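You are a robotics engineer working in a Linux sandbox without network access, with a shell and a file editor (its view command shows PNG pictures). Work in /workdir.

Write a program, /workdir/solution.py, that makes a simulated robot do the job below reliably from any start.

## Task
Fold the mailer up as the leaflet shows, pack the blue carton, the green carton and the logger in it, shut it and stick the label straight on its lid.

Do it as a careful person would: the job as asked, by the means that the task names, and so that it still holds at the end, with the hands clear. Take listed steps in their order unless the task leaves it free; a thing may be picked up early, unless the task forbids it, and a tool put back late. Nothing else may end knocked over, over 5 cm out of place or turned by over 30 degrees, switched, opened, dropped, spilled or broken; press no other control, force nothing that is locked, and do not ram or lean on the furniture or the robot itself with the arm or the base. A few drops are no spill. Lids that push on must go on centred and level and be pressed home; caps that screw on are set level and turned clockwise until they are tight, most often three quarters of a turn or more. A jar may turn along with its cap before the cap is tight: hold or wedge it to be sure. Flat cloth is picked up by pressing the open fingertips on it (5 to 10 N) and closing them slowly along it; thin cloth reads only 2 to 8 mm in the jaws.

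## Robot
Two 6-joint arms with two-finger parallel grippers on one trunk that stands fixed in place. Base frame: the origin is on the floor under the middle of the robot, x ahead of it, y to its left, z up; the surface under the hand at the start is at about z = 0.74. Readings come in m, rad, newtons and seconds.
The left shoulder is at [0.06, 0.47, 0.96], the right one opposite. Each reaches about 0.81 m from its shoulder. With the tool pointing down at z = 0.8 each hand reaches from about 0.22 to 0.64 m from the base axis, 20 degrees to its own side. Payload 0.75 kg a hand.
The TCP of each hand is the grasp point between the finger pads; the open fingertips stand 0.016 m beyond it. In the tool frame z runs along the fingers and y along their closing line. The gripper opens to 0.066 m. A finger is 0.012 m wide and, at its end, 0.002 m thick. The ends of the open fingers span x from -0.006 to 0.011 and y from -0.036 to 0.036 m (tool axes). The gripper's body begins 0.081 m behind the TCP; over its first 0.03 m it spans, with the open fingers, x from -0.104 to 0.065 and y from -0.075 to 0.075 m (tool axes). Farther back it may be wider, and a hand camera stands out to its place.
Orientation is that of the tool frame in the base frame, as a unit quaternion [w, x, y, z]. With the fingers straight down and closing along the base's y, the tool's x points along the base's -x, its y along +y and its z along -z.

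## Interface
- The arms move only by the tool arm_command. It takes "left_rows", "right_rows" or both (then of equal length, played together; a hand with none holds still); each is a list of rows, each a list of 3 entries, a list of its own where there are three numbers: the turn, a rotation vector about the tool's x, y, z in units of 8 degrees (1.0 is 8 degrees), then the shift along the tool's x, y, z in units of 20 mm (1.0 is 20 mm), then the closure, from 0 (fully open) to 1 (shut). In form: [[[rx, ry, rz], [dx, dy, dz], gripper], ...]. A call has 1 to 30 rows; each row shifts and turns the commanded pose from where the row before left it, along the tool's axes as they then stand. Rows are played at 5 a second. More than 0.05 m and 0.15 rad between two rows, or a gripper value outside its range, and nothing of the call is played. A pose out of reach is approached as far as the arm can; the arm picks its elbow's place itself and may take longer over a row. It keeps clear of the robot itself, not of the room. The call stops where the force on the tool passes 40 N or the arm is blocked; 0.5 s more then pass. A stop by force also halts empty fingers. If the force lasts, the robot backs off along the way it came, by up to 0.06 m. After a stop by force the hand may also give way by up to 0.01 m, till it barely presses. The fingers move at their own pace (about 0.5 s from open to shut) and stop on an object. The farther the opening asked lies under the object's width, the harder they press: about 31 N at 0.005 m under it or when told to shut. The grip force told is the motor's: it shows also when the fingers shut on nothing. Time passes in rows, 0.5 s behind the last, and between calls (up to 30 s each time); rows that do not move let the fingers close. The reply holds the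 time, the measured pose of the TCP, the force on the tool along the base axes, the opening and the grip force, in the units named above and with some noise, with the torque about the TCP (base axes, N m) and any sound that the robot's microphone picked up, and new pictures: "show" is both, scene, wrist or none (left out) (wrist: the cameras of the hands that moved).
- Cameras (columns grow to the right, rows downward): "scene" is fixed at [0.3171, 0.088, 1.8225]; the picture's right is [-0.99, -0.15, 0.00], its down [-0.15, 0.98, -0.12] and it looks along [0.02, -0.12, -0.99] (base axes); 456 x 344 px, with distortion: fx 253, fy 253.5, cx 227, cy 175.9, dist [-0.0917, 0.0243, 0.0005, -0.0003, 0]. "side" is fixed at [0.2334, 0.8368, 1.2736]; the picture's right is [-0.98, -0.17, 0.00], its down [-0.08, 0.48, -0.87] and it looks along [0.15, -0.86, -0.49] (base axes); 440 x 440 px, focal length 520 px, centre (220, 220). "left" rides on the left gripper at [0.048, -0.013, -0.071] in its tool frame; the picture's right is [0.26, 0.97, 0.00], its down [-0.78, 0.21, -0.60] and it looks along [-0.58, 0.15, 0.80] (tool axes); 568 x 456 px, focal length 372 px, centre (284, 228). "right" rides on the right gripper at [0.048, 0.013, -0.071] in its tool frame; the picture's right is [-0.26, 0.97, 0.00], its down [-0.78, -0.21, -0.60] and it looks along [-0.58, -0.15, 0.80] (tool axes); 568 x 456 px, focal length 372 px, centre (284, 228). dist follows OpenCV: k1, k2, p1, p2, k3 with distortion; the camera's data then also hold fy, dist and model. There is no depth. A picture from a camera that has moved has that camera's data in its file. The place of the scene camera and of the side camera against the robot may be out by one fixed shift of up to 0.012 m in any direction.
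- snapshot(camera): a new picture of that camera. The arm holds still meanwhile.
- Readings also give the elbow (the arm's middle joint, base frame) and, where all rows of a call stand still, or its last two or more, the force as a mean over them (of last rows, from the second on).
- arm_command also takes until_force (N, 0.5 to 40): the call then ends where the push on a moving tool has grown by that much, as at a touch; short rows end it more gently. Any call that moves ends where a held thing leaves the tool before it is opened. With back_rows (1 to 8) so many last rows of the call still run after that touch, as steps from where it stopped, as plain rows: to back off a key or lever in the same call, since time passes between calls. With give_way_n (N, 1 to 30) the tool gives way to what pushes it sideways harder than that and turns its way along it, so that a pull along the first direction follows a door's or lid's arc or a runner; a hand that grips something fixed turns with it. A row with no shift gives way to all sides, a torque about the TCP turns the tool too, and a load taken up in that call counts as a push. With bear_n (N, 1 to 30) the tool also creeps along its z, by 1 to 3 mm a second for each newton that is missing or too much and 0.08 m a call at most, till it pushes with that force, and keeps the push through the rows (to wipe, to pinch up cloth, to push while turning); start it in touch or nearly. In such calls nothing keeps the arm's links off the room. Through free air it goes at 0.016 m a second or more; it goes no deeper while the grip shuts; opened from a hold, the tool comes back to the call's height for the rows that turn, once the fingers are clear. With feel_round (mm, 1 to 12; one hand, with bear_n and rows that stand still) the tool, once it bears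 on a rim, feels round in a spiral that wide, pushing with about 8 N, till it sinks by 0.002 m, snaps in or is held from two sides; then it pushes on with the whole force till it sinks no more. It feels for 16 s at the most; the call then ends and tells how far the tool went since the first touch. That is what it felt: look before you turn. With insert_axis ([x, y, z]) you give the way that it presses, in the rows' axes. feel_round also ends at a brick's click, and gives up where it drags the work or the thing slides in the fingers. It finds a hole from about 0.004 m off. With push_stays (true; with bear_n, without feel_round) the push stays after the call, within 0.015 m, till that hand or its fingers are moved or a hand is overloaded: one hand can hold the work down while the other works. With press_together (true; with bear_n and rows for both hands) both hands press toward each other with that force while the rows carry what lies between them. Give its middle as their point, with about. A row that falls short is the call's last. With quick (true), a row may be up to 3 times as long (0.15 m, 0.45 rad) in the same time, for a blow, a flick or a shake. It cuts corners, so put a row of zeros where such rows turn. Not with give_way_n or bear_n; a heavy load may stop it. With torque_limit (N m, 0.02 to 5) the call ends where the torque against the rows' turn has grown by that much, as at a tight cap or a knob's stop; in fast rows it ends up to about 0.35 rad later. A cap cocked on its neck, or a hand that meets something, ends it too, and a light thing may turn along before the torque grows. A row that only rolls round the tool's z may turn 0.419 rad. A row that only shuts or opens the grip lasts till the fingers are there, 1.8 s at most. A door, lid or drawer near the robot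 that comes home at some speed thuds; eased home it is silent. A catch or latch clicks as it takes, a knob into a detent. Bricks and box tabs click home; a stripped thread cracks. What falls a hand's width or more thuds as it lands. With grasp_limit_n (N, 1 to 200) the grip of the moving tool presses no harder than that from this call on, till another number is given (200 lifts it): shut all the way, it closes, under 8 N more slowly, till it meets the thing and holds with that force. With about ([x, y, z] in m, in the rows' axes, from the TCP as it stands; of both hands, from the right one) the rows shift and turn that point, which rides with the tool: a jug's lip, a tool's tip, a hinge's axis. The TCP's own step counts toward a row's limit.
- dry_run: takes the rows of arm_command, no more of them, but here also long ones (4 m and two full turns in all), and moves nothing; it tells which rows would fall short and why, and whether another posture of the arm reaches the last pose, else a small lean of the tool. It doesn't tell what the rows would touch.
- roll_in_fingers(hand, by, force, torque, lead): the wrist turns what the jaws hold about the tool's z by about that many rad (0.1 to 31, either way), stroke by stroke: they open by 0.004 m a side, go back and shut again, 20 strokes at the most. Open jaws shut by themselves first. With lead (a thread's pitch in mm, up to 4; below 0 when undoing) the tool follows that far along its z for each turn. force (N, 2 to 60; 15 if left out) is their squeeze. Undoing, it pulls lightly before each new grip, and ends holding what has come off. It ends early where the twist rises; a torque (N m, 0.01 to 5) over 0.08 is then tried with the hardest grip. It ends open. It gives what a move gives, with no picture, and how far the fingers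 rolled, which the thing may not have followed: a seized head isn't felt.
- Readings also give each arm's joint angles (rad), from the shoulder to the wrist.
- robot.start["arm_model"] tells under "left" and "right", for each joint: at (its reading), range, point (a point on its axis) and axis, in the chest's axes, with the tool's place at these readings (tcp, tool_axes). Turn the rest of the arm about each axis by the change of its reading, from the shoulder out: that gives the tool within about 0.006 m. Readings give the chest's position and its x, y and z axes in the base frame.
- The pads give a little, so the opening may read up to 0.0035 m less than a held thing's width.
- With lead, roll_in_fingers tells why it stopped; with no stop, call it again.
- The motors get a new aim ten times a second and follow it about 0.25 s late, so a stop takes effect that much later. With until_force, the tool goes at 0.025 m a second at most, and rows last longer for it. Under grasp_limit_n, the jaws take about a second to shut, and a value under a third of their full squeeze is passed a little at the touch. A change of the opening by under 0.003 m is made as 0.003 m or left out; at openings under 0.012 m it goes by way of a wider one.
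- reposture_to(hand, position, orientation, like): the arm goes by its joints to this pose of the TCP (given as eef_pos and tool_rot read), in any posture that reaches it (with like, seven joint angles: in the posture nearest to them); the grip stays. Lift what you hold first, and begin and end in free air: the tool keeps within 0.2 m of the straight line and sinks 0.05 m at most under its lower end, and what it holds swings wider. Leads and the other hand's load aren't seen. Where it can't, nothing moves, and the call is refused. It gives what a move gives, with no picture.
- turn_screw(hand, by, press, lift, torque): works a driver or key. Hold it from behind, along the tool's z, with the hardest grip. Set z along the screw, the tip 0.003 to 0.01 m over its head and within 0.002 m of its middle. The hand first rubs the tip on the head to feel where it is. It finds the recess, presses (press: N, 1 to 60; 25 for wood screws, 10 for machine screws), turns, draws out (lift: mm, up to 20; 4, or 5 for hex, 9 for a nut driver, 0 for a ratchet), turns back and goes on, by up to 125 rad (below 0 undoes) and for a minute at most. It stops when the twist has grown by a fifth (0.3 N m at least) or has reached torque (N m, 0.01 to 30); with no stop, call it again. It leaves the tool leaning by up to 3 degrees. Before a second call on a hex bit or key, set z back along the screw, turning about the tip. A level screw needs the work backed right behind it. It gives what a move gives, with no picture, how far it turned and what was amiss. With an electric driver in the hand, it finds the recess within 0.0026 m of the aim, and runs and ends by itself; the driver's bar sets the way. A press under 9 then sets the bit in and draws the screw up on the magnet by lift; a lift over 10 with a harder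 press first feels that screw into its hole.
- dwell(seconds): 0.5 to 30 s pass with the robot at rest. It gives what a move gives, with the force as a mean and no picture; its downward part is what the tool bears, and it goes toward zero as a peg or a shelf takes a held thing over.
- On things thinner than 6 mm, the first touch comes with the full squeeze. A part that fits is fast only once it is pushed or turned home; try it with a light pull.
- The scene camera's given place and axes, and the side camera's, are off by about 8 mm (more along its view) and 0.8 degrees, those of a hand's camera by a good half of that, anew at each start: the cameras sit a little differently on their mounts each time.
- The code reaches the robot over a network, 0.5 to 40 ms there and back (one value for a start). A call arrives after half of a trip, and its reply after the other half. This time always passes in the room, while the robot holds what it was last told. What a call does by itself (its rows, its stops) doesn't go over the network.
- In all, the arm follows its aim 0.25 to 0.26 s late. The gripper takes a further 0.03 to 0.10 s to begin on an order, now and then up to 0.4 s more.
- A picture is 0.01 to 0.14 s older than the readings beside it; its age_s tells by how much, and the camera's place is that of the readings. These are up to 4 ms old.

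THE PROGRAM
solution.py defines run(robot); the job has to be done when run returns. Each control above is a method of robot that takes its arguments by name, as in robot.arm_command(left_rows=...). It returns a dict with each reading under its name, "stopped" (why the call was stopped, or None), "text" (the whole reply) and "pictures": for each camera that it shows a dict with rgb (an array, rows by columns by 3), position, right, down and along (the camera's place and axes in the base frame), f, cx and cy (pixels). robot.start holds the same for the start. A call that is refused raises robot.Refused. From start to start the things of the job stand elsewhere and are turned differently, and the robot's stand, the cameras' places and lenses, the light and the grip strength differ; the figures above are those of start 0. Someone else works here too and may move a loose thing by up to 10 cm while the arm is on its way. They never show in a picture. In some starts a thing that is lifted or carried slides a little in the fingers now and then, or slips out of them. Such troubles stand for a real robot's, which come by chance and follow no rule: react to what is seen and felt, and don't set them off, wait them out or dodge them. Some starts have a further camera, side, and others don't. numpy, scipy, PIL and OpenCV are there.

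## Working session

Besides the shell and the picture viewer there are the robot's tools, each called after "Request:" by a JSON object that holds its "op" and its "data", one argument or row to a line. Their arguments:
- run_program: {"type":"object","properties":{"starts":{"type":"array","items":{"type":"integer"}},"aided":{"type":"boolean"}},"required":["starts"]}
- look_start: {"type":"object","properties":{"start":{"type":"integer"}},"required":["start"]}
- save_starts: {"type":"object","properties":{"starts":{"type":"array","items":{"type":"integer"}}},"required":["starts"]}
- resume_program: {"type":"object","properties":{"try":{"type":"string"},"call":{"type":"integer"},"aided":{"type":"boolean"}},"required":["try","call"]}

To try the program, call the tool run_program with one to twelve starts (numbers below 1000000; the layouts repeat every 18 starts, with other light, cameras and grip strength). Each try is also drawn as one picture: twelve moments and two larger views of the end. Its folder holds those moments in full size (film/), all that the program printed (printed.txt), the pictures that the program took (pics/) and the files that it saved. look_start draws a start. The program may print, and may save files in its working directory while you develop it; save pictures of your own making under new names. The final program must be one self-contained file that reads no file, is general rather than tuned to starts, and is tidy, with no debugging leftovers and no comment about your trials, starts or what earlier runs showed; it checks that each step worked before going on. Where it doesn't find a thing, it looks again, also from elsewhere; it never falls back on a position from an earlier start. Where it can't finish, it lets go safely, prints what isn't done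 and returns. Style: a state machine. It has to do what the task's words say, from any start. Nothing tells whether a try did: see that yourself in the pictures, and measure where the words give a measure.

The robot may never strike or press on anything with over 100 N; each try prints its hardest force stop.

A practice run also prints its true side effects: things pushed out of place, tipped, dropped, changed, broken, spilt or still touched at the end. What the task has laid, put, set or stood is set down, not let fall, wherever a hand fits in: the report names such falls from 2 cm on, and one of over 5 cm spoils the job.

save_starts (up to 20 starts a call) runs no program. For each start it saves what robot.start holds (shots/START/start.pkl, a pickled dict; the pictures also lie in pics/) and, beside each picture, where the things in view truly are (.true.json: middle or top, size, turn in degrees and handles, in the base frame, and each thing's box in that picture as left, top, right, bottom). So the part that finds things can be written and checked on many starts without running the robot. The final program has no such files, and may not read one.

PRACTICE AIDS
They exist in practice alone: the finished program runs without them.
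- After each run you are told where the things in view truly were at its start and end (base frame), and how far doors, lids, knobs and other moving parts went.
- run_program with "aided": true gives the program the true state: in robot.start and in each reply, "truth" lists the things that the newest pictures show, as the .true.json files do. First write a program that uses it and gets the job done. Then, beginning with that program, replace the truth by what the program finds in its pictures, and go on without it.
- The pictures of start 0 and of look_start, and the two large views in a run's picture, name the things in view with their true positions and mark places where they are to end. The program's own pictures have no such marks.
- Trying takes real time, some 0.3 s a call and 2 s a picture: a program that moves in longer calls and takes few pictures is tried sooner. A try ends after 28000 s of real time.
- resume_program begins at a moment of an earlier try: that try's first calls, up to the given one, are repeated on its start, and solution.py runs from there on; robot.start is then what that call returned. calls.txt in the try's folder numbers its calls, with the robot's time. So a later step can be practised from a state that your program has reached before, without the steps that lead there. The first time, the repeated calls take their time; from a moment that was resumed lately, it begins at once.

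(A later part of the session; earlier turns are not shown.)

```bash
cd /workdir; cat dev/p1_base.py dev/p2_arm.py
```

```text
import re
from collections import namedtuple
from functools import partial

import cv2
import numpy as np
from scipy.optimize import least_squares
from scipy.spatial.transform import Rotation

HANDS = ('left', 'right')
SIDE = {'left': 1, 'right': -1}
OTHER = {'left': 'right', 'right': 'left'}
X, Y, Z = np.eye(3)
DOWN = np.diag([-1.0, 1.0, -1.0])
TABLE = 0.74
CARD = 0.0028
OPEN = 0.066
TIP = 0.016
CELL = 0.005
FIRST_CELL = np.array([0.15, -0.6])

ITEMS = {'blue carton': (92, 44, 30), 'green carton': (82, 40, 20), 'logger': (70, 36, 18)}     # sizes in mm
BOARD = (130, 230, 8)
LABEL = (90, 60, 0.1)
FEEDER, FEEDER_AT = (118, 120, 75), (38, 0, -37.5)     # its middle as seen from the label

Thing = namedtuple('Thing', 'p R')


class Setback(Exception):
    """An attempt at a step has to be broken off."""


class Trouble(Exception):
    """A step did not work and cannot be mended."""


# ---------------------------------------------------------------- geometry

def unit(v):
    v = np.asarray(v, float)
    return v / np.linalg.norm(v)


def from_rotvec(v):
    return cv2.Rodrigues(np.asarray(v, float))[0]


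def to_rotvec(R):
    return Rotation.from_matrix(R).as_rotvec()


def from_quat(q):
    return Rotation.from_quat([q[1], q[2], q[3], q[0]]).as_matrix()


def rot(axis, degrees):
    return from_rotvec(unit(axis) * np.radians(degrees))


def frame(z, y):
    """Tool orientation with the fingers along z and the closing line as near to y as it can be."""
    z = unit(z)
    y = unit(np.asarray(y, float) - z * np.dot(y, z))
    return np.column_stack([np.cross(y, z), y, z])


def wrap(degrees, period=360.0):
    return (degrees + period / 2) % period - period / 2


def mm(*values):
    return np.array(values, float) / 1000


def cos_sin(degrees):
    return np.cos(np.radians(degrees)), np.sin(np.radians(degrees))


def origin(place):
    """The point on the table under a place, which is (x, y, yaw in degrees)."""
    return np.array([place[0], place[1], TABLE])


def apart(a, b):
    """How far the mailer's walls move between two places."""
    return np.hypot(*(a - b)[:2]) + 0.1 * np.radians(abs(a[2] - b[2]))


def sample(image, pixels, outside=None, interpolation=cv2.INTER_LINEAR):
    shape = pixels.shape[:-1]
    grid = pixels.reshape(-1, shape[-1], 2).astype(np.float32)
    border = dict(borderMode=cv2.BORDER_REPLICATE) if outside is None else dict(borderValue=outside)
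    return cv2.remap(image, grid[..., 0], grid[..., 1], interpolation, **border).reshape(*shape, *image.shape[2:])


# ---------------------------------------------------------------- the blank

def make_blank():
    """Each panel's parent, a point and the axis of its crease, and its outline on the flat blank.

    The mailer's frame has u toward the lid, v to the left and its origin under the middle of the floor.
    """
    def mirrored(half):
        return half + [(u, -v) for u, v in reversed(half)]

    panels = {
        'floor': (None, (0, 0), (0, 1), mirrored([(-54, 95.8), (54, 95.8)])),
        'front': ('floor', (-54, 0), (0, 1),
                  mirrored([(-54, 92.4), (-108.8, 92.4), (-108.8, 12), (-101, 8.5), (-98, 3)])),
        'back': ('floor', (54, 0), (0, -1), mirrored([(54, 92.4), (108.9, 92.4)])),
        'lid': ('back', (108.9, 0), (0, -1), mirrored([(108.9, 84.4), (214.3, 84.4)])),
        'tuck': ('lid', (214.3, 0), (0, -1),
                 mirrored([(214.3, 80), (240, 80), (249, 78), (256, 73), (261, 66), (263, 58)]))}
    ear = [(56.8, 92.4), (56.8, 138), (61, 142), (91, 142), (105.3, 118), (107, 92.4)]
    wing = [(112, 84.4), (114, 93), (121, 104), (137, 119), (156.5, 130), (191, 130), (207, 84.4)]
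    inner = [(51, 157.4), (48.5, 210.6), (38, 210.6), (36.5, 213.4), (20, 213.4), (18.5, 210.6)]
    for side, s in SIDE.items():
        for name, parent, v, outline in (
                ('back ear', 'back', 92.4, ear),
                ('front ear', 'front', 92.4, [(-u, v) for u, v in ear]),
                ('wing', 'lid', 84.4, wing),
                ('outer', 'floor', 95.8, [(-55, 95.8), (55, 95.8), (55, 150.8), (-55, 150.8)]),
                ('top', side + ' outer', 150.8, [(-51, 150.8), (51, 150.8), (51, 157.4), (-51, 157.4)]),
                ('inner', side + ' top', 157.4, inner + [(-u, v) for u, v in reversed(inner)])):
            panels[side + ' ' + name] = (parent, (0, s * v), (s, 0), [(u, s * v) for u, v in outline])
    half = CARD * 500
    return {name: (parent, mm(*point, half), np.array([*axis, 0.0]), np.array([mm(u, v, half) for u, v in outline]))
            for name, (parent, point, axis, outline) in panels.items()}


BLANK = make_blank()


def panel_poses(angles):
    """Turn and shift that take each panel from the flat blank to its place, for crease angles in degrees."""
    poses = {'floor': (np.eye(3), np.zeros(3))}
    for name, (parent, point, axis, _) in BLANK.items():
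        if parent:
            R, t = poses[parent]
            fold = from_rotvec(axis * np.radians(angles.get(name, 0.0)))
            poses[name] = (R @ fold, t + R @ (point - fold @ point))
    return poses


def rolled(angles, hand):
    return angles[hand + ' outer'] > 80 and angles[hand + ' top'] + angles[hand + ' inner'] > 165


def owner(points):
    """The number of the panel that covers each point of the flat blank, or -1."""
    return sample(OWNERS, (points[..., None, :2] + 0.3) * 2000, -1, cv2.INTER_NEAREST)[..., 0]


def make_edges(step=0.005):
    """A map of the flat blank, and points round each panel: its number, place, outward direction, and whether it is a cut."""
    owners, edges = np.full((1200, 1200), -1, np.float32), []
    for k, (_, _, _, outline) in enumerate(BLANK.values()):
        cv2.fillPoly(owners, [np.round((outline[:, :2] + 0.3) * 2000).astype(np.int32)], k)
        ahead = np.roll(outline, -1, 0)
        sense = np.sign(np.cross(outline, ahead)[:, 2].sum())
        for a, b in zip(outline, ahead):
            count = max(1, round(np.linalg.norm(b - a) / step))
            edges += [(k, a + (b - a) * (i + 0.5) / count, np.cross(unit(b - a), Z) * sense) for i in range(count)]
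    return owners, *map(np.array, zip(*edges))


OWNERS, EDGE_PANELS, EDGE_POINTS, EDGE_OUTWARD = make_edges()
EDGE_CUT = owner(EDGE_POINTS + 0.0009 * EDGE_OUTWARD) < 0


def folded(angles, panels=EDGE_PANELS, points=EDGE_POINTS):
    """Where points of the flat blank are on the folded mailer."""
    R, t = map(np.array, zip(*panel_poses(angles).values()))
    return (R[panels] @ points[..., None])[..., 0] + t[panels]


# ---------------------------------------------------------------- the arms

JOINTS = [0, 1, 3, 4, 5, 6]
FRICTION = mm(2.2, 1.5, 7.2, 1.8, 2.8, 1.8)     # rad by which a joint trails its command
LOADED = mm(0.0, 1.65, 0.0, 0.0, 0.0, 0.0)      # more of that for each N m of the arm's weight
SAG = mm(0.0, 2.2, 2.0, 4.0, 2.5, 1.0)          # rad by which a joint yields to each N m of that weight
STIFFNESS = np.array([80.0, 250, 200, 70, 60, 12])     # N m for each rad
PLAY = np.radians([0.03, 0.03, 0.03, 0.12, 0.12, 0.2])     # what the calibration leaves unexplained
NO_PUSH = np.zeros(3)

Pose = namedtuple('Pose', 'p R opening push', defaults=[NO_PUSH])


class Arm:
    """Kinematics of one arm, its calibration, and an estimate of the command that it holds."""

    def __init__(self, start, hand):
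        model, chest = start['arm_model'][hand], np.array(start['chest position'])
        self.hand = hand
        self.at = np.array(model['at'])[JOINTS]
        self.range = np.array(model['range'])[JOINTS]
        self.points = np.array(model['point'])[JOINTS] + chest
        self.axes = np.array([unit(model['axis'][i]) for i in JOINTS])
        self.tcp = np.array(model['tcp']) + chest
        self.tool = Rotation.from_matrix(np.array(model['tool_axes']).T).as_matrix()
        self.offset, self.shift = np.zeros(6), np.zeros(3)
        along = unit([-0.578, SIDE[hand] * 0.153, 0.8016])
        right = unit(np.cross(along, Z))
        self.mount = (np.column_stack([right, np.cross(along, right), along]), mm(48, -SIDE[hand] * 12.7, -72))
        self.read(start)
        self.restart()
        self.opening = self.width

    def chain(self, q):
        R, t, points, axes = np.eye(3), np.zeros(3), [], []
        for point, axis, angle in zip(self.points, self.axes, q - self.at):
            points.append(R @ point + t)
            axes.append(R @ axis)
            turn = from_rotvec(axis * angle)
            t = t + R @ (point - turn @ point)
            R = R @ turn
        return R @ self.tcp + t, R @ self.tool, np.array(points), np.array(axes)

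    def solve(self, p, R, q):
        """Joint angles near q that give the pose, and by how much they miss it."""
        for _ in range(60):
            p0, R0, points, axes = self.chain(q)
            error = np.r_[p - p0, 0.2 * to_rotvec(R @ R0.T)]
            if np.linalg.norm(error) < 2e-5:
                break
            J = np.vstack([np.cross(axes, p0 - points).T, 0.2 * axes.T])
            step = J.T @ np.linalg.solve(J @ J.T + 1e-5 * np.eye(6), error)
            q = np.clip(q + step * min(1.0, 0.3 / np.abs(step).max()), self.range[:, 0], self.range[:, 1])
        return q, np.linalg.norm(error)

    def posture(self, p, R):
        """Joint angles, elbow up, for any number of poses, and the distance from the shoulder to the wrist."""
        upper, lower, hand = 0.3059, 0.3, 0.2
        reach = p - hand * R[..., 2] - self.points[1]
        span = np.linalg.norm(reach, axis=-1)
        level = np.hypot(reach[..., 0], reach[..., 1])
        out = reach * [1, 1, 0] / level[..., None]
        rise = np.arctan2(reach[..., 2], level) + np.arccos(np.clip((upper ** 2 + span ** 2 - lower ** 2) / (2 * upper * span), -1, 1))
        bend = np.arccos(np.clip((span ** 2 - upper ** 2 - lower ** 2) / (2 * upper * lower), -1, 1))
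        forearm = out * np.cos(rise - bend)[..., None] + Z * np.sin(rise - bend)[..., None]
        axis = np.cross(forearm, R[..., 2])

        def turn(a, b, about):
            return -SIDE[self.hand] * np.arctan2((np.cross(a, b) * about).sum(-1), (a * b).sum(-1))

        return np.stack([turn(X, out, Z), 1.3734 - rise, bend + 0.1974, turn(np.cross(Z, out), axis, forearm),
                         np.arccos((forearm * R[..., 2]).sum(-1)), turn(axis, R[..., 1], R[..., 2])], -1), span

    def strain(self, p, R):
        """How near poses are to what the arm can do: under 0 is at ease, 1 is at a limit."""
        q, span = self.posture(p, R)
        return np.max([(span - 0.568) / 0.022, (0.19 - span) / 0.04, (0.42 - q[..., 4]) / 0.16, (q[..., 4] - 2.0) / 0.15,
                       (np.abs(q[..., 3]) - 2.5) / 0.35, (np.abs(q[..., 5]) - 2.75) / 0.2], 0)

    def raised(self, p, R, height):
        """The position lifted to the height, and drawn toward the shoulder as far as that takes."""
        p = np.array([p[0], p[1], max(p[2], height)])
        while self.posture(p, R)[1] > 0.58:
            p -= 0.003 * unit((p - 0.2 * R[:, 2] - self.points[1]) * [1, 1, 0])
        return p

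    def softness(self, q):
        """How far each joint sags, and how far it trails."""
        p, R, points, axes = self.chain(q)
        weights = ((1, 7.8, (points[1] + 2 * points[2]) / 3), (2, 7.4, (points[2] + points[4]) / 2),
                   (5, 8.8, 0.6 * points[4] + 0.4 * p - 0.01 * R[:, 0]))
        load = sum(w * np.cross(axes, c - points)[:, 2] * (np.arange(6) <= last) for last, w, c in weights)
        return SAG * load, FRICTION + LOADED * np.abs(load)

    def restart(self):
        """After a stop, the command lies where the arm is."""
        self.aim, self.wound, self.command = self.q, self.q, self.q + self.softness(self.q)[0]
        self.lean, self.push, self.trust, self.planted = np.zeros(6), NO_PUSH, 0, False

    def read(self, reply):
        hand = self.hand
        self.q = self.solve(reply[hand + '_eef_pos'] + self.shift, from_quat(reply[hand + '_tool_rot']),
                            np.array(reply[hand + '_joint angles'])[JOINTS])[0]
        self.width = reply[hand + '_gripper_width']
        self.force = np.array(reply[hand + '_wrist_force'])

    def adjust(self, offset, shift, mount):
        """Take over a calibration: the joints' offsets, a shift of the whole arm and the camera's mount."""
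        self.offset, self.mount = offset, mount
        self.shift, self.points, self.tcp = self.shift + shift, self.points + shift, self.tcp + shift

    def pose(self):
        """Where the tool truly is."""
        return self.chain(self.q + self.offset)[:2]

    def aimed(self):
        """Where the tool was last sent."""
        return self.chain(self.aim + self.offset)[:2]

    def burden(self):
        """The force that the tool exerts beyond its planned push, to judge by how far it lags."""
        p, R, points, axes = self.chain(self.aim + self.offset)
        J = np.cross(axes, p + TIP * R[:, 2] - points).T
        return np.linalg.solve(J / STIFFNESS @ J.T, J @ (self.aim - self.q))

    def camera(self, q):
        p, R = self.chain(q + self.offset)[:2]
        return R @ self.mount[0], p + R @ self.mount[1]

    def settle(self, before):
        """After a move through free air, the joints' friction tells where the command must lie."""
        sag, friction = self.softness(self.q)
        self.trust += 1
        lag = self.command - sag - self.q
        sliding = (np.abs(self.q - before) > 0.002) & (np.abs(self.lean) > 0.9)
        lag += max(0.3, 1 / self.trust) * (np.where(sliding, self.lean * friction, np.clip(lag, -friction, friction)) - lag)
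        self.command = self.q + sag + lag

    def rows(self, poses):
        """Rows that take the true tool through the poses, led ahead by the joints' friction, sag and push."""
        q, wound, lean, command, rows, plan = self.aim, self.wound, self.lean, self.command, [], []
        p0, R0 = self.chain(command)[:2]
        for p, R, opening, push in poses:
            q, miss = self.solve(p, R, q + self.offset)
            if miss > 0.002:
                raise Setback(f'the {self.hand} hand cannot reach {np.round(p, 3)}')
            points, axes = self.chain(q)[2:]
            q = q - self.offset
            goal = q + np.cross(axes, p + TIP * R[:, 2] - points) @ push / STIFFNESS
            wound, lean = goal, lean if self.planted else np.clip(lean + (goal - wound) / 0.0008, -1, 1)
            sag, friction = self.softness(q)
            ahead = wound + lean * friction + sag
            p1, R1 = self.chain(ahead)[:2]
            excess = max(1.0, np.linalg.norm(p1 - p0) / 0.046, np.linalg.norm(to_rotvec(R0.T @ R1)) / 0.14)
            command = command + (ahead - command) / excess
            p1, R1 = self.chain(command)[:2]
            rows.append([(to_rotvec(R0.T @ R1) / np.radians(8)).tolist(), (R0.T @ (p1 - p0) / 0.02).tolist(),
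                         float(np.clip(1 - opening / OPEN, 0, 1))])
            plan.append((q, wound, command, lean, push))
            p0, R0 = p1, R1
        return rows, plan


class Body:
    """Both arms and the cameras."""

    def __init__(self, robot):
        self.robot = robot
        self.arms = {hand: Arm(robot.start, hand) for hand in HANDS}
        self.fixed = {name: camera_pose(picture) for name, picture in robot.start['pictures'].items()
                      if name not in HANDS}
        self.reply, self.clicks = robot.start, 0

    def listen(self, reply):
        self.clicks += sum(line.count('click') for line in reply.get('text', '').splitlines() if line.startswith('heard'))
        return reply

    def take(self, reply):
        self.reply = self.listen(reply)
        for arm in self.arms.values():
            arm.read(reply)

    def move(self, ways, step=0.025, turn=0.11, touching=False, rest=0, **options):
        """Take the hands, in step, through their waypoints: position, orientation, opening and, if any, push."""
        poses = {hand: [] for hand in ways}
        now = {hand: (*self.arms[hand].aimed(), self.arms[hand].opening, self.arms[hand].push) for hand in ways}
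        for k in range(max(len(way) for way in ways.values())):
            goal = {hand: [a if b is None else b for a, b in zip(now[hand], (*way[min(k, len(way) - 1)], NO_PUSH))]
                    for hand, way in ways.items()}
            turns = {hand: to_rotvec(goal[hand][1] @ now[hand][1].T) for hand in ways}
            count = max(1, *(int(np.ceil(max(np.linalg.norm(goal[hand][0] - now[hand][0]) / step,
                                             np.linalg.norm(goal[hand][3] - now[hand][3]) / 4,
                                             np.linalg.norm(turns[hand]) / turn) - 0.1)) for hand in ways))
            for hand in ways:
                (p0, R0, w0, f0), (p1, _, w1, f1) = now[hand], goal[hand]
                poses[hand] += [(p0 + (p1 - p0) * t, from_rotvec(turns[hand] * t) @ R0, w0 + (w1 - w0) * t, f0 + (f1 - f0) * t)
                                for t in np.arange(1, count + 1) / count]
            now = goal
        return self.play({hand: way + way[-1:] * rest for hand, way in poses.items()}, touching, options)

    def travel(self, goals, height):
        """Take the hands up to the height, over to their goals by the joints, and down."""
        ways = {}
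        for hand, goal in goals.items():
            arm = self.arms[hand]
            p, R = arm.aimed()
            start = arm.solve(arm.raised(p, R, height), R, arm.aim + arm.offset)[0]
            above = arm.raised(goal.p, goal.R, height)
            end = arm.solve(above, goal.R, arm.posture(above, goal.R)[0])[0]
            way = [arm.chain(start + (end - start) * t)[:2] for t in np.linspace(0, 1, 9)]
            ways[hand] = [Pose(arm.raised(p, R, height - 0.01), R, arm.opening if k == 0 else goal.opening)
                          for k, (p, R) in enumerate(way)] + [goal]
        return self.move(ways, step=0.03, turn=0.12)

    def play(self, poses, touching, options):
        """Send one row for each pose; go on where a call only ended because a flap gave way between the jaws."""
        while poses:
            plans = {hand: self.arms[hand].rows(way[:30]) for hand, way in poses.items()}
            before = {hand: self.arms[hand].q for hand in poses}
            try:
                self.take(self.robot.arm_command(**{hand + '_rows': plan[0] for hand, plan in plans.items()}, show='none', **options))
            except self.robot.Refused as refusal:
                raise Setback(f'a move was refused: {refusal}')
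            stopped = self.reply['stopped']
            done = min(30, *(len(way) for way in poses.values()))
            gave = re.search(r'row (\d+).*held thing left', self.reply['text']) if touching else None
            if gave:
                done = min(done, int(gave[1]))
            for hand, way in poses.items():
                arm = self.arms[hand]
                arm.aim, arm.wound, arm.command, arm.lean, arm.push = plans[hand][1][done - 1]
                arm.last, arm.opening = way[done - 1], way[done - 1][2]
            if stopped or 'out of reach' in self.reply['text']:
                pressing = {hand: [arm.last] * 2 for hand, arm in self.arms.items() if arm.planted}
                for hand in HANDS if stopped else poses:
                    self.arms[hand].restart()
                if not gave or (pressing and not self.play(pressing, False, {})):
                    return False
                for hand in pressing:
                    self.arms[hand].planted = True
                done -= done > 1
            elif not touching and done == max(len(way) for way in poses.values()):
                for hand in poses:
                    if not self.arms[hand].push.any():
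                        self.arms[hand].settle(before[hand])
            poses = {hand: way[done:] for hand, way in poses.items() if way[done:]}
        return True

    def look(self, name):
        """A new picture, with the camera's calibrated pose."""
        picture = prepare(self.listen(self.robot.snapshot(camera=name))['pictures'][name])
        picture['name'] = name
        if name in HANDS:
            picture['q'] = self.arms[name].q
        picture['pose'] = self.arms[name].camera(picture['q']) if name in HANDS else self.fixed[name]
        return picture
```

```bash
cd /workdir; cat dev/p3_see.py dev/p4_plan.py
```

```text
# ---------------------------------------------------------------- seeing

def camera_pose(picture):
    return np.column_stack([picture['right'], picture['down'], picture['along']]), np.array(picture['position'], float)


def project(picture, pose, points):
    """Pixels of points, for a camera whose axes and place are given in the points' frame."""
    local = (points - pose[1]) @ pose[0]
    depth = np.maximum(local[..., 2], 0.01)
    x, y = local[..., 0] / depth, local[..., 1] / depth
    if 'dist' in picture:
        k1, k2, p1, p2, k3 = picture['dist']
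        r = np.minimum(x * x + y * y, 2.0)
        x, y = x * k + 2 * p1 * x * y + p2 * (r + 2 * x * x), y * k + p1 * (r + 2 * y * y) + 2 * p2 * x * y
    return np.stack([picture['f'] * x + picture['cx'], picture.get('fy', picture['f']) * y + picture['cy']], -1) - 0.5


def paint(picture, outlines):
    """A mask of the picture's size that is 1 inside any of the outlines, which are in pixels."""
    mask = np.zeros(picture['red'].shape, np.uint8)
    for outline in outlines:
        cv2.fillPoly(mask, [np.round(np.clip(outline, -4000, 4000) * 8).astype(np.int32)], 1, shift=3)
    return mask


def prepare(picture):
    """Add the smoothed colours, the masks of the card, the table top and all else that is bright, and the cut edges."""
    smooth = cv2.GaussianBlur(picture['rgb'].astype(np.float32), (0, 0), 0.8)
    r, g, b = cv2.split(smooth)
    greenish = (g - r) / (g + r + 8)
    card = (greenish > 0.14) & (b > 0.5 * g) & (b < 1.15 * g)
    table = (g > 70) & (g > 0.93 * r) & (greenish < 0.14) & (b < 0.85 * g)
    bare = (g > 0.55 * np.percentile(g, 90)) & (greenish < 0.12)
    ridge = cv2.morphologyEx(-greenish, cv2.MORPH_TOPHAT, np.ones((7, 7)))
    return dict(picture, smooth=smooth, red=r, card=card.astype(np.float32), table=table.astype(np.float32),
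                bare=bare.astype(np.float32), ridge=ridge, near_ridge=np.clip(cv2.dilate(ridge, np.ones((3, 3))) / 0.1 - 0.9, -0.4, 0.6))


def seen_from(place, pose):
    """A camera's pose in the frame of a thing that lies on the table at place = (x, y, yaw)."""
    R = rot(Z, place[2])
    return R.T @ pose[0], R.T @ (pose[1] - [place[0], place[1], TABLE])


def nudged(pose, shift, degrees):
    return from_rotvec(np.radians(degrees)) @ pose[0], pose[1] + shift


Edges = namedtuple('Edges', 'panels flat pixels normals cut')


def hidden(points, eye, angles):
    """Which points lie behind a panel."""
    R, t = map(np.array, zip(*panel_poses(angles).values()))
    a, b = (eye - t[:, None]) @ R, (points - t[:, None]) @ R
    share = (a[..., 2] - CARD / 2) / (a[..., 2] - b[..., 2] + 1e-9)
    crossed = owner(a + np.clip(share, 0, 1)[..., None] * (b - a)) == np.arange(len(R))[:, None]
    return (crossed & (share > 0) & (np.abs(b[..., 2] - CARD / 2) > 0.001) & (share < 1)).any(0)


def edges_in_view(picture, pose, angles):
    """The mailer's mask in a picture, and the points on its silhouette and on the cut edges that show inside it."""
    steps = np.array([0 * EDGE_OUTWARD, EDGE_OUTWARD, np.cross(Z, EDGE_OUTWARD), 0 * EDGE_OUTWARD + Z])
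    points = folded(angles, points=EDGE_POINTS + 1e-4 * steps)
    pixels = project(picture, pose, points)
    (outward, along, upward), pixels = (pixels[1:] - pixels[0]) * CARD / 1e-4, pixels[0]
    mask = paint(picture, np.split(pixels, np.flatnonzero(np.diff(EDGE_PANELS)) + 1))
    normals = along[:, ::-1] * [-1, 1] / (np.linalg.norm(along, axis=1, keepdims=True) + 1e-12)
    normals *= np.sign((normals * outward).sum(1, keepdims=True))
    thickness = (normals * upward).sum(1)
    shown = (pixels > 4).all(1) & (pixels < np.array(mask.shape[::-1]) - 5).all(1) & ((points[0] - pose[1]) @ pose[0][:, 2] > 0.03)
    outer = sample(mask, pixels[:, None] + normals[:, None] * np.array([[3], [5], [9]])).max(1) == 0
    cut = EDGE_CUT & ~outer & (np.abs(thickness) > 0.9) & (((points[1] - points[0]) * (pose[1] - points[0])).sum(1) > 0)
    keep = shown & (outer | cut & ~hidden(points[0], pose[1], angles))
    face = 0.5 * (np.sign(thickness) * outer)[:, None]
    return mask, Edges(*(part[keep] for part in (EDGE_PANELS, EDGE_POINTS + CARD * face * Z, pixels + face * upward, normals, cut)))


def find_edges(picture, edges, reach):
    """Distance along each normal to the step from card to background, or to the cut edge, and whether there is one."""
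    if not len(edges.cut):
        return np.zeros(0), np.zeros(0, bool)
    offsets = np.arange(-reach - 8, reach + 8.1, 0.5)
    lines = edges.pixels[:, None] + edges.normals[:, None] * offsets[:, None]
    red, card, ridge, ground = (sample(image, lines) for image in (
        picture['red'], picture['card'], picture['ridge'], picture['table'] + picture['bare']))
    k = np.arange(16, len(offsets) - 16)
    rise = (red[:, k + 2] - red[:, k - 2]) / (red[:, k + 2] + red[:, k - 2] + 200)
    inside = np.maximum.reduce([card[:, k - 6], card[:, k - 11], card[:, k - 16]]) > 0.5
    beyond = np.maximum(card[:, k + 8], card[:, k + 14]) > 0.5
    cut = edges.cut[:, None]
    response = np.where(cut, (ridge[:, k - 2] + ridge[:, k] + ridge[:, k + 2]) / 3, rise)
    valid = inside & np.where(cut, beyond & (response > 0.06), (ground[:, k + 6] > 0.5) & (rise > 0.03))
    score = response * valid * (1 - 0.5 * (offsets[k] / (reach + 1)) ** 2)
    i, j = np.arange(len(lines)), np.clip(score.argmax(1), 1, len(k) - 2)
    a, b, c = response[i, j - 1], response[i, j], response[i, j + 1]
    return offsets[k][j] + 0.5 * np.clip(0.5 * (a - c) / np.minimum(a - 2 * b + c, -1e-6), -1, 1), score[i, j] > 0


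def matched_edges(picture, pose, angles, reach):
    """The edge points that are found within reach, with the pixels where they are found."""
    edges = edges_in_view(picture, pose, angles)[1]
    shift, good = find_edges(picture, edges, reach)
    return Edges(*(part[good] for part in edges._replace(pixels=edges.pixels + edges.normals * shift[:, None])))


def edge_errors(picture, pose, angles, edges):
    return ((project(picture, pose, folded(angles, edges.panels, edges.flat)) - edges.pixels) * edges.normals).sum(1)


def robust_step(misfit, x, reach):
    """One step toward the least misfit, which is in pixels; x is in units of its own expected spread."""
    r = misfit(x)
    J = np.stack([(misfit(x + 1e-3 * e) - r) / 1e-3 for e in np.eye(len(x))], 1)
    step = np.zeros(len(x))
    for scale in (reach, reach / 2, reach / 3, reach / 4):
        weight = 1 / (1 + ((r + J @ step) / max(scale, 1.5)) ** 2) ** 2 / max(2.0, reach / 2) ** 2
        step = -np.linalg.solve(J.T @ (J * weight[:, None]) + np.eye(len(x)), J.T @ (weight * r) + x)
    return x + step


def fit_edges(pictures, model, size, reaches):
    """Fit the mailer to the pictures; model(x) gives the cameras' poses in the mailer's frame and the crease angles."""
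    x = np.zeros(size)
    for reach in reaches:
        poses, angles = model(x)
        matches = [matched_edges(picture, pose, angles, reach) for picture, pose in zip(pictures, poses)]
        panels, flat = np.concatenate([edges.panels for edges in matches]), np.vstack([edges.flat for edges in matches])
        ends = np.cumsum([len(edges.cut) for edges in matches])[:-1]

        def misfit(x):
            poses, angles = model(x)
            return np.concatenate([((project(picture, pose, points) - edges.pixels) * edges.normals).sum(1) for picture, pose, edges, points
                                   in zip(pictures, poses, matches, np.split(folded(angles, panels, flat), ends))])

        x = robust_step(misfit, x, reach)
    return x


def match_shape(picture, evidence, height, parts, yaws, step=0.004):
    """Where a shape, painted from outlines with weights, fits best on the evidence at a height, and its mean evidence there."""
    xs, ys = np.arange(-0.1, 0.9, step), np.arange(-0.75, 0.75, step)
    pixels = project(picture, picture['pose'], np.stack(np.meshgrid(xs, ys, [TABLE + height], indexing='ij'), -1)[:, :, 0])
    view = sample(evidence.astype(np.float32), pixels, 0)
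    half = int(max(np.linalg.norm(outline, axis=1).max() for outline, _ in parts) / step) + 2
    best = (-np.inf, None)
    for yaw in yaws:
        shape = np.zeros((2 * half + 1,) * 2, np.float32)
        for outline, weight in parts:
            cv2.fillPoly(shape, [np.round(((outline @ rot(Z, yaw).T)[:, 1::-1] / step + half) * 8).astype(np.int32)], weight, shift=3)
        score = cv2.matchTemplate(view, shape, cv2.TM_CCORR) / np.abs(shape).sum()
        i, j = np.unravel_index(score.argmax(), score.shape)
        if score[i, j] > best[0]:
            best = (score[i, j], np.array([xs[i + half], ys[j + half], yaw]))
    return best[::-1]


def find_flat_blank(picture):
    """Place of the flat blank in a picture from above, and how well it fits there, from -1 to 1."""
    outlines = [panel[3] for panel in BLANK.values()]
    margins = [outline + 0.02 * np.array([*cos_sin(angle), 0]) for outline in outlines for angle in range(0, 360, 45)]
    return match_shape(picture, picture['card'] - picture['table'], CARD,
                       [(outline, -1) for outline in margins] + [(outline, 1) for outline in outlines], range(-60, 61, 3))


def align_camera(picture, place):
    """The flat blank's edge points, as found in the picture of an uncalibrated camera."""
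    pose = seen_from(place, picture['pose'])
    edges = edges_in_view(picture, pose, {})[1]
    if len(edges.cut) < 20:
        return edges
    turns = np.stack(np.meshgrid(*[np.arange(-6, 6.1, 1.0)] * 2, np.arange(-6, 6.1, 2.0)), -1).reshape(-1, 3) @ pose[0].T
    pixels = np.array([project(picture, nudged(pose, 0, turn), edges.flat) for turn in turns])
    evidence = picture['card'] - picture['table']
    score = sum(sample(evidence, pixels - d * edges.normals, 0) - sample(evidence, pixels + d * edges.normals, 0) for d in (4, 9))
    pose = nudged(pose, 0, turns[score.sum(1).argmax()])
    x = fit_edges([picture], lambda x: ([nudged(pose, x[:3] * 0.015, x[3:] * 3)], {}), 6, (20, 14, 9, 5, 3))
    pose = nudged(pose, x[:3] * 0.015, x[3:] * 3)
    edges = matched_edges(picture, pose, {}, 3)
    good = (np.abs(edge_errors(picture, pose, {}, edges)) < 1.5) & ~edges.cut
    return Edges(*(part[good] for part in edges))


def fingertip_outline():
    points, directions = [], []
    for s in (-1, 1):
        a, b, c, d = np.array([mm(7.5, 34, 18.5), mm(-2.9, 34, 18.5), mm(-13.5, 36.9, -11.5), mm(13.2, 49.6, -11.5)]) * [1, s, 1]
        for start, end, count in ((d, a + mm(0, s * 1.2, 0), 14), (a, b, 8), (b, c, 14)):
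            points.append(start + (end - start) * np.linspace(0.12, 0.88, count)[:, None])
            directions.append(np.tile((end - start) * s, (count, 1)))
    return np.vstack(points), np.vstack(directions)


def find_fingertips(arm, pictures):
    """The open fingers stay dark in all pictures: their outline tells how the camera sits on the hand."""
    picture = pictures[0]
    bright = np.max([p['smooth'][..., 1] for p in pictures], 0)
    R, p = arm.mount
    points, directions = fingertip_outline()

    def outline(shift):
        pixels = project(picture, (R, p + shift), points)
        along = project(picture, (R, p + shift), points + 1e-3 * directions) - pixels
        return pixels, along[:, ::-1] * [-1, 1] / np.linalg.norm(along, axis=1, keepdims=True)

    shifts = np.stack(np.meshgrid(*[np.arange(-0.0165, 0.017, 0.0015)] * 3), -1).reshape(-1, 3)
    pixels, normals = project(picture, (R, p), points - shifts[:, None]), outline(0)[1]
    level = np.log(bright + 30)
    shift = shifts[np.clip(sample(level, pixels + 4 * normals) - sample(level, pixels - 4 * normals), -0.4, 0.4).mean(1).argmax()]
    for reach in (10, 6, 3):
        pixels, normals = outline(shift)
        offsets = np.arange(-reach, reach + 0.1, 0.25)
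        lines = pixels[:, None] + normals[:, None] * offsets[:, None]
        rise = sample(bright, lines + normals[:, None]) - sample(bright, lines - normals[:, None])
        targets, normals = pixels + normals * offsets[rise.argmax(1)][:, None], normals * (rise.max(1, keepdims=True) > 10)
        shift = least_squares(lambda s: ((outline(s)[0] - targets) * normals).sum(1), shift, loss='soft_l1', x_scale=0.001).x
    return shift


def calibrate(body, pictures, place):
    """Calibrate the arms and the cameras on pictures of the flat blank, and return its place."""
    matches = [(picture, align_camera(picture, place)) for picture in pictures]
    matches = [match for match in matches if len(match[1].cut) > 55]
    if any(sum(match[0]['name'] == hand for match in matches) < 4 for hand in HANDS):
        raise Setback('the blank was not seen well enough')
    mounts = {hand: nudged(arm.mount, find_fingertips(arm, [p for p in pictures if p['name'] == hand]), np.zeros(3))
              for hand, arm in body.arms.items()}

    middle = {hand: mm(450, SIDE[hand] * 300, 900) for hand in HANDS}     # where the readings are truest
    postures = {hand: arm.posture(middle[hand], DOWN)[0] for hand, arm in body.arms.items()}

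    def unpack(x):
        arms = {}
        for (hand, arm), part in zip(body.arms.items(), x[3:33].reshape(2, 15)):
            offset = np.radians([0.8, 0.4, 0.4, 2.2, 1.8, 2.5]) * part[:6]
            shift = mm(2, 2.7, 1.2) * part[6:9] + middle[hand] - arm.chain(postures[hand] + offset)[0]
            arms[hand] = (offset, shift, nudged(mounts[hand], 0.0007 * part[9:12], 0.4 * part[12:]))
        return arms

    def cameras(x):
        arms, poses = unpack(x), []
        for (picture, _), part in zip(matches, x[33:].reshape(-1, 6)):
            if picture['name'] in HANDS:
                offset, shift, mount = arms[picture['name']]
                p, R = body.arms[picture['name']].chain(picture['q'] + offset + PLAY * part)[:2]
                poses.append((R @ mount[0], p + shift + R @ mount[1]))
            else:
                poses.append(nudged(picture['pose'], 0.008 * part[:3], 0.8 * part[3:]))
        return place + x[:3] * [0.02, 0.02, 3], poses

    def misfit(x):
        where, poses = cameras(x)
        return np.concatenate([x] + [((project(picture, seen_from(where, pose), edges.flat) - edges.pixels) * edges.normals).sum(1)
                                     for (picture, edges), pose in zip(matches, poses)])

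    x = least_squares(misfit, np.zeros(33 + 6 * len(matches)), max_nfev=7).x
    where, poses = cameras(x)
    for hand, calibration in unpack(x).items():
        body.arms[hand].adjust(*calibration)
    body.fixed.update({match[0]['name']: pose for match, pose in zip(matches, poses) if match[0]['name'] not in HANDS})
    return where


def fit_mailer(pictures, place, angles, creases, reaches):
    """Refine the mailer's place, the angles of these creases and the cameras' poses."""
    count = 3 + len(creases)

    def unpack(x):
        return place + x[:3] * [0.01, 0.01, 4], {**angles, **{name: angles[name] + 5 * d for name, d in zip(creases, x[3:])}}

    def model(x):
        where, bent = unpack(x)
< truncated lines 275-294 >
...of the mailer's outline that the pictures contradict."""
    wrong = right = 0
    for picture, pose in zip(pictures, poses):
        edges = edges_in_view(picture, pose, angles)[1]
        if not edges.cut.all():
            scale = 0.005 * picture['f'] / np.linalg.norm(pose[1]) + 1
            inner, outer = (sample(picture['card'] - picture['bare'], (edges.pixels + d * edges.normals)[None, ~edges.cut], 0)
                            for d in (-scale, scale))
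            wrong += ((inner < -0.5) & (outer < -0.5) | (outer > 0.5)).sum()
            right += ((inner > 0.5) & (outer < -0.5)).sum()
    return (wrong + 3) / (wrong + right + 3)


def search_mailer(pictures, place, angles):
    """The place within 0.16 m where most of the mailer falls on card in the pictures."""
    points = folded(angles, EDGE_PANELS[::6], (EDGE_POINTS - 0.005 * EDGE_OUTWARD)[::6])
    shifts = np.stack(np.meshgrid(*[np.arange(-0.16, 0.161, 0.01)] * 2, [0]), -1).reshape(-1, 3)
    places = shifts + place + np.arange(-48, 49, 6)[:, None, None] * Z
    scores = [sum(sample(picture['card'] - 2 * picture['bare'],
                         project(picture, picture['pose'], (origin(place) + shifts)[:, None] + points @ rot(Z, yaw).T), 0).sum(1)
                  for picture in pictures) for yaw in places[:, 0, 2]]
    return places.reshape(-1, 3)[np.argmax(scores)]


def loose_creases(angles):
    """The creases that are free to give a little, and whose angles the pictures show."""
    held = {'lid', 'tuck', 'left wing', 'right wing'} if angles['lid'] > 80 else set()
    for hand in HANDS:
        parts = ('top', 'inner', 'outer', 'front ear', 'back ear')
        held |= {f'{hand} {part}' for part in parts[:5 if rolled(angles, hand) else 2 if angles[hand + ' outer'] > 20 else 1]}
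    return [name for name in angles if name not in held]


def find_mailer(pictures, place, angles, outcomes):
    """The mailer's place and crease angles, and the mismatch that remains.

    outcomes lists the changes that the last act may have made to the angles, the intended one first.
    """
    def refine(place, start):
        start = {**angles, **start}
        place, start, poses = fit_mailer(pictures, place, start, [name for name in loose_creases(start) if name in outcomes[0]], (20, 12, 6))
        tried = [start] + [{**angles, **outcome} for outcome in outcomes[1:]]
        best = max(tried, key=lambda bent: likeness(pictures, poses, bent) + 150 * (bent is start))
        place, best, poses = fit_mailer(pictures, place, best, loose_creases(best), (9, 5, 3, 3))
        return place, best, mismatch(pictures, poses, best), likeness(pictures, poses, best)

    fits = [refine(place, outcomes[0])]
    if fits[0][2] > 0.06:
        fits += [refine(start, guess) for guess in ([outcomes[0], {}] if outcomes[0] else [{}])
                 for start in (place, search_mailer(pictures, place, {**angles, **guess}))]
    return max(fits, key=lambda fit: fit[3])[:3]


def colour_of(picture, name):
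    """How much each pixel looks like a thing: over 0.5 is its own colour."""
    r, g, b = cv2.split(picture['smooth'])
    if name == 'label':
        level = np.median(r[picture['table'] > 0]) if picture['table'].any() else 150
        return cv2.morphologyEx(np.minimum(r / level, 1.5) * (r > 0.97 * g) / 2, cv2.MORPH_CLOSE, np.ones((5, 5)))
    own = {'blue carton': b > 1.12 * np.maximum(g, 1.5 * r) + 6, 'green carton': g > 1.8 * np.maximum(r, b) + 10,
           'logger': r > 1.55 * np.maximum(g, 2 * b) + 15}[name]
    return cv2.GaussianBlur(own.astype(np.float32), (0, 0), 0.8)


def corners(size, centre=(0, 0, 0)):
    """The corners of a box, from millimetres; the first four go round its top."""
    return mm(*centre) + mm(*size) / 2 * [(a, b, c) for c in (1, -1) for a, b in ((1, 1), (1, -1), (-1, -1), (-1, 1))]


def fit_box(pictures, name, size, thing, shifts, turns, reaches=(24, 14, 8, 5, 3)):
    """Fit a box's outline to a thing's colour, and tell the share of the outline that is found.

    shifts (mm) and turns (degrees) say how far it may lie from the given pose, along and about its own axes.
    """
    def points_of(x, points):
        p, R = model(x)
        return points @ R.T + p

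    def model(x):
        return Thing(thing.p + thing.R @ (x[:3] * mm(*shifts)), thing.R @ from_rotvec(np.radians(x[3:] * turns)))

    x, box, colours = np.zeros(6), corners(size), [colour_of(picture, name) for picture in pictures]
    for reach in reaches:
        matches, count = [], 0
        for picture, colour in zip(pictures, colours):
            hull = box[cv2.convexHull(project(picture, picture['pose'], points_of(x, box)).astype(np.float32), returnPoints=False)[:, 0]]
            points = np.vstack([np.linspace(a, b, 2 + int(np.linalg.norm(b - a) / 0.003))[1:-1] for a, b in zip(hull, np.roll(hull, -1, 0))])
            along = np.vstack([np.tile(b - a, (int(np.linalg.norm(b - a) / 0.003), 1)) for a, b in zip(hull, np.roll(hull, -1, 0))])
            pixels, ahead = project(picture, picture['pose'], points_of(x, np.array([points, points + 1e-3 * along])))
            normals = (ahead - pixels)[:, ::-1] * [1, -1] / (np.linalg.norm(ahead - pixels, axis=1, keepdims=True) + 1e-12)
            offsets = np.arange(-reach - 2, reach + 2.1, 0.5)
            profile = sample(colour, pixels[:, None] + normals[:, None] * offsets[:, None], 0)
            drop = (profile[:, 2:-6] - profile[:, 6:-2]) * (profile[:, :-8] > 0.53) * (1 - 0.4 * (offsets[4:-4] / reach) ** 2)
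            targets = pixels + normals * offsets[4:-4][drop.argmax(1), None]
            good = (drop.max(1) > 0.2) & (targets > 3).all(1) & (targets < np.array(colour.shape[::-1]) - 4).all(1)
            matches.append((picture, points[good], targets[good], normals[good]))
            count += len(points)

        def misfit(x):
            return np.concatenate([((project(picture, picture['pose'], points_of(x, points)) - targets) * normals).sum(1)
                                   for picture, points, targets, normals in matches])

        x = robust_step(misfit, robust_step(misfit, x, reach), reach)
    return model(x), (np.abs(misfit(x)) < 1.5).sum() / count


def find_item(picture, name):
    """An item's pose, length, width and height as it lies, or None; only a near view tells that it lies on its side."""
    length, width, height = ITEMS[name]
    doubt, fits = 0.1 if picture['pose'][1][2] < TABLE + 0.24 else 1, []
    for size in ((length, width, height), (length, height, width)):
        place, score = match_shape(picture, colour_of(picture, name), (BOARD[2] + 0.8 * size[2]) / 1000,
                                   [(corners((length + 6, size[1] + 6, 0))[:4], 1)], range(0, 180, 6), 0.003)
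        if score > 0.04:
            guess = Thing(origin(place) + mm(0, 0, BOARD[2] + size[2] / 2), rot(Z, place[2]))
            item, share = fit_box([picture], name, np.subtract(size, 0.4), guess, (15, 15, 3), (0, 0, 10))
            if share > 0.4:
                fits.append((share - doubt * (size[2] != height), (item, size)))
    return max(fits, key=lambda fit: fit[0], default=(0, None))[1]


def find_label(picture):
    """The pose of the label on its feeder, with x away from its free end, which faces the robot, or None."""
    brightness = colour_of(picture, 'label') - 0.6 * (picture['smooth'][..., 1] < 0.5 * np.percentile(picture['smooth'][..., 1], 80))
    place, score = match_shape(picture, brightness, FEEDER[2] / 1000,
                               [(corners(FEEDER, FEEDER_AT)[:4], -0.5), (corners(LABEL)[:4], 1)], range(-84, 85, 6))
    label, share = fit_box([picture], 'label', LABEL, Thing(origin(place) + mm(0, 0, FEEDER[2]), rot(Z, place[2])),
                           (10, 10, 1), (0, 0, 8), (12, 8, 5, 3))
    return (label, LABEL) if score > 0.2 and share > 0.6 else None


def shows_inside(pictures, place, name):
    """Whether an item's colour shows through the mailer's open top."""
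    rim = corners((105, 176, 0), (0, 0, 57))[:4]
    return sum((colour_of(picture, name) * paint(picture, [project(picture, seen_from(place, picture['pose']), rim)])).sum()
               for picture in pictures) > 150


def table_cells(height=0.0):
    xs, ys = FIRST_CELL[0] + CELL * np.arange(140), FIRST_CELL[1] + CELL * np.arange(240)
    return np.stack(np.meshgrid(xs, ys, [TABLE + height], indexing='ij'), -1)[:, :, 0]


def find_taken(pictures, middle):
    """The cells of the table that no picture shows as bare top or as card, and those of the board round the middle item."""
    cells = table_cells()
    free = cells[..., 0] < 0.255
    for picture in pictures:
        bare = cv2.morphologyEx(picture['card'] + picture['table'], cv2.MORPH_CLOSE, np.ones((3, 3)))
        seen = sample(bare, project(picture, picture['pose'], cells), 0) > 0.5
        free |= cv2.morphologyEx(seen.astype(np.uint8), cv2.MORPH_OPEN, cv2.getStructuringElement(cv2.MORPH_ELLIPSE, (15, 15))) > 0
    board = (np.abs((cells - middle.p) @ middle.R)[..., :2] < mm(*BOARD[:2]) / 2).all(-1)
    return board | (cv2.morphologyEx((~free).astype(np.uint8), cv2.MORPH_OPEN, np.ones((5, 5))) > 0)


# ---------------------------------------------------------------- planning

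def reach_to(hand, at, tilt, opening=0.0, finger=0, push=(0, 0, 0)):
    """A hand's pose in a thing's frame, from millimetres, degrees and newtons.

    at is the place of one fingertip (finger 1 or -1) or of the middle between them (0). tilt is the lean to
    the hand's own side, the lean toward the robot, the spin about the fingers and, if any, a further swing
    toward the robot. v counts toward the hand's own side, so the same numbers serve both hands.
    """
    mirror = np.diag([1.0, SIDE[hand], 1.0])
    outward, back, spin, swing = (*tilt, 0)[:4]
    R = mirror @ rot(Y, -swing) @ rot(X, -outward) @ rot(Y, -back) @ DOWN @ rot(Z, spin) @ mirror
    tip = mm(2.3, SIDE[hand] * finger * (opening / 2 + 1), TIP * 1000)
    return Pose(mirror @ mm(*at) - R @ tip, R, opening / 1000, mirror @ push)


def placed(pose, place):
    """A pose in the frame of a thing at that place, given in the base frame."""
    R = rot(Z, place[2])
    return Pose(origin(place) + R @ pose.p, R @ pose.R, pose.opening, R @ pose.push)


def shifted(pose, *shift):
    return Pose(pose.p + mm(*shift), pose.R, pose.opening)


def turned(pose, point, turn):
    return Pose(point + turn @ (pose.p - point), turn @ pose.R, pose.opening, turn @ pose.push)


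def yaw_turns(places):
    return Rotation.from_rotvec(np.radians(places[:, 2:]) * Z).as_matrix()


def spread(points, places):
    """Points in a thing's frame, given in the base frame for each of many places."""
    return points @ yaw_turns(places).transpose(0, 2, 1) + (places * [1, 1, 0] + TABLE * Z)[:, None]


def hand_points(opening):
    """Points on the fingers, the gripper's body and its two cameras, in the tool frame."""
    def grid(xs, ys, zs):
        return np.stack(np.meshgrid(xs, ys, zs), -1).reshape(-1, 3)

    half = opening * 500
    fingers = [grid(xs, (-half - thick, half + thick), z)
               for xs, thick, z in (((-3, 8), 2, 16), ((-14, 13), 16, -14), ((-26, 20), 32, -50))]
    return np.vstack(fingers + [grid((-35, 20), np.linspace(-75, 75, 7), (-81, -108, -135)),
                                grid((-108, -70), (-25, 25), (-84, -135)), grid(65, (-28, 28), (-71, -111)),
                                grid((-35, 35), (-35, 35), (-180, -230))]) / 1000


class Room:
    """What stands round the mailer: how far a point is from it, and where on the table a step fits in."""

    def __init__(self, arms, taken, label):
        cells = table_cells()
        local = np.abs((cells - label.p) @ label.R - mm(*FEEDER_AT))[..., :2]
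        feeder = (local < mm(*FEEDER[:2]) / 2).all(-1) | (np.abs((cells - label.p) @ label.R)[..., :2] < mm(*LABEL[:2]) / 2 + 0.006).all(-1)
        self.arms = arms
        self.layers = [(TABLE + height, CELL * cv2.distanceTransform((~mask).astype(np.uint8), cv2.DIST_L2, 5))
                       for height, mask in ((0.042, taken), (0.08, feeder), (0.13, taken & (cells[..., 0] > 0.62)))]

    def gap(self, points, cells=True):
        shape = np.array(self.layers[0][1].shape)
        i, j = np.moveaxis(np.clip(np.round((points[..., :2] - FIRST_CELL) / CELL).astype(int), 0, shape - 1), -1, 0)
        stand = np.maximum(points[..., 0] - 0.19, points[..., 2] - 0.84)
        return np.min([stand] + [np.maximum(distance[i, j], points[..., 2] - top) for top, distance in self.layers if cells], 0)

    def crowding(self, points, places):
        """For each place, how near points in the mailer's frame come to other things: 0 is at ease, 1 is at a limit."""
        return (0.018 - self.gap(spread(points, places)).min(1, initial=1)) / 0.014

    def cost(self, poses, places):
        """For each place of the mailer, how badly the hands' poses fit there."""
        places = np.atleast_2d(places)
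        points = np.vstack([hand_points(pose.opening) @ pose.R.T + pose.p for _, pose in poses])
        points = points[points[:, 2] < 0.15]
        points = points[np.unique(np.round(points / 0.008), axis=0, return_index=True)[1]]
        costs = [np.full(len(places), -0.4), self.crowding(points, places) + 0.1]
        for hand, arm in self.arms.items():
            own = [pose for name, pose in poses if name == hand]
            if own:
                p, R = np.array([pose.p for pose in own]), np.array([pose.R for pose in own])
                costs.append(arm.strain(spread(p, places), yaw_turns(places)[:, None] @ R).max(1))
        return np.max(costs, 0)

    def choose(self, rehearsals, place, angles, later=()):
        """Which of the rehearsed acts to do, and where: in this place if one fits, else in the nearest that fits well.

        A place where the later poses fit too is preferred.
        """
        def costs(places):
            own = np.maximum([self.cost(poses, places) for poses in rehearsals], self.crowding(card, places))
            return own + 0.4 * np.clip(self.cost(later, places) + 0.2, 0, 1.6) if later else own

        card = folded(angles)[::3]
        here = costs(place[None])[:, 0] + 10 * (place[0] < 0.31)
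        if here.min() < 0.6:
            return here.argmin(), place
        places = np.stack(np.meshgrid(np.arange(0.32, 0.47, 0.01), np.arange(-0.1, 0.17, 0.01), np.arange(-40, 41, 10)), -1).reshape(-1, 3)
        passing = np.max([self.crowding(card, place + (places - place) * t) for t in (0.2, 0.4, 0.6, 0.8)], 0)
        there = np.hstack([costs(part) for part in np.array_split(places, 16)])
        there += 3 * np.maximum(0, passing - max(0.7, self.crowding(card, place[None])[0]))
        if here.min() < there.min() + 0.25:
            return here.argmin(), place
        way = np.linalg.norm((places - place) / [0.1, 0.1, 60], axis=1)
        k, i = np.unravel_index(np.argmin(4 * there + 0.4 * way + np.abs(places[:, 2]) / 60), there.shape)
        return k, places[i]
```

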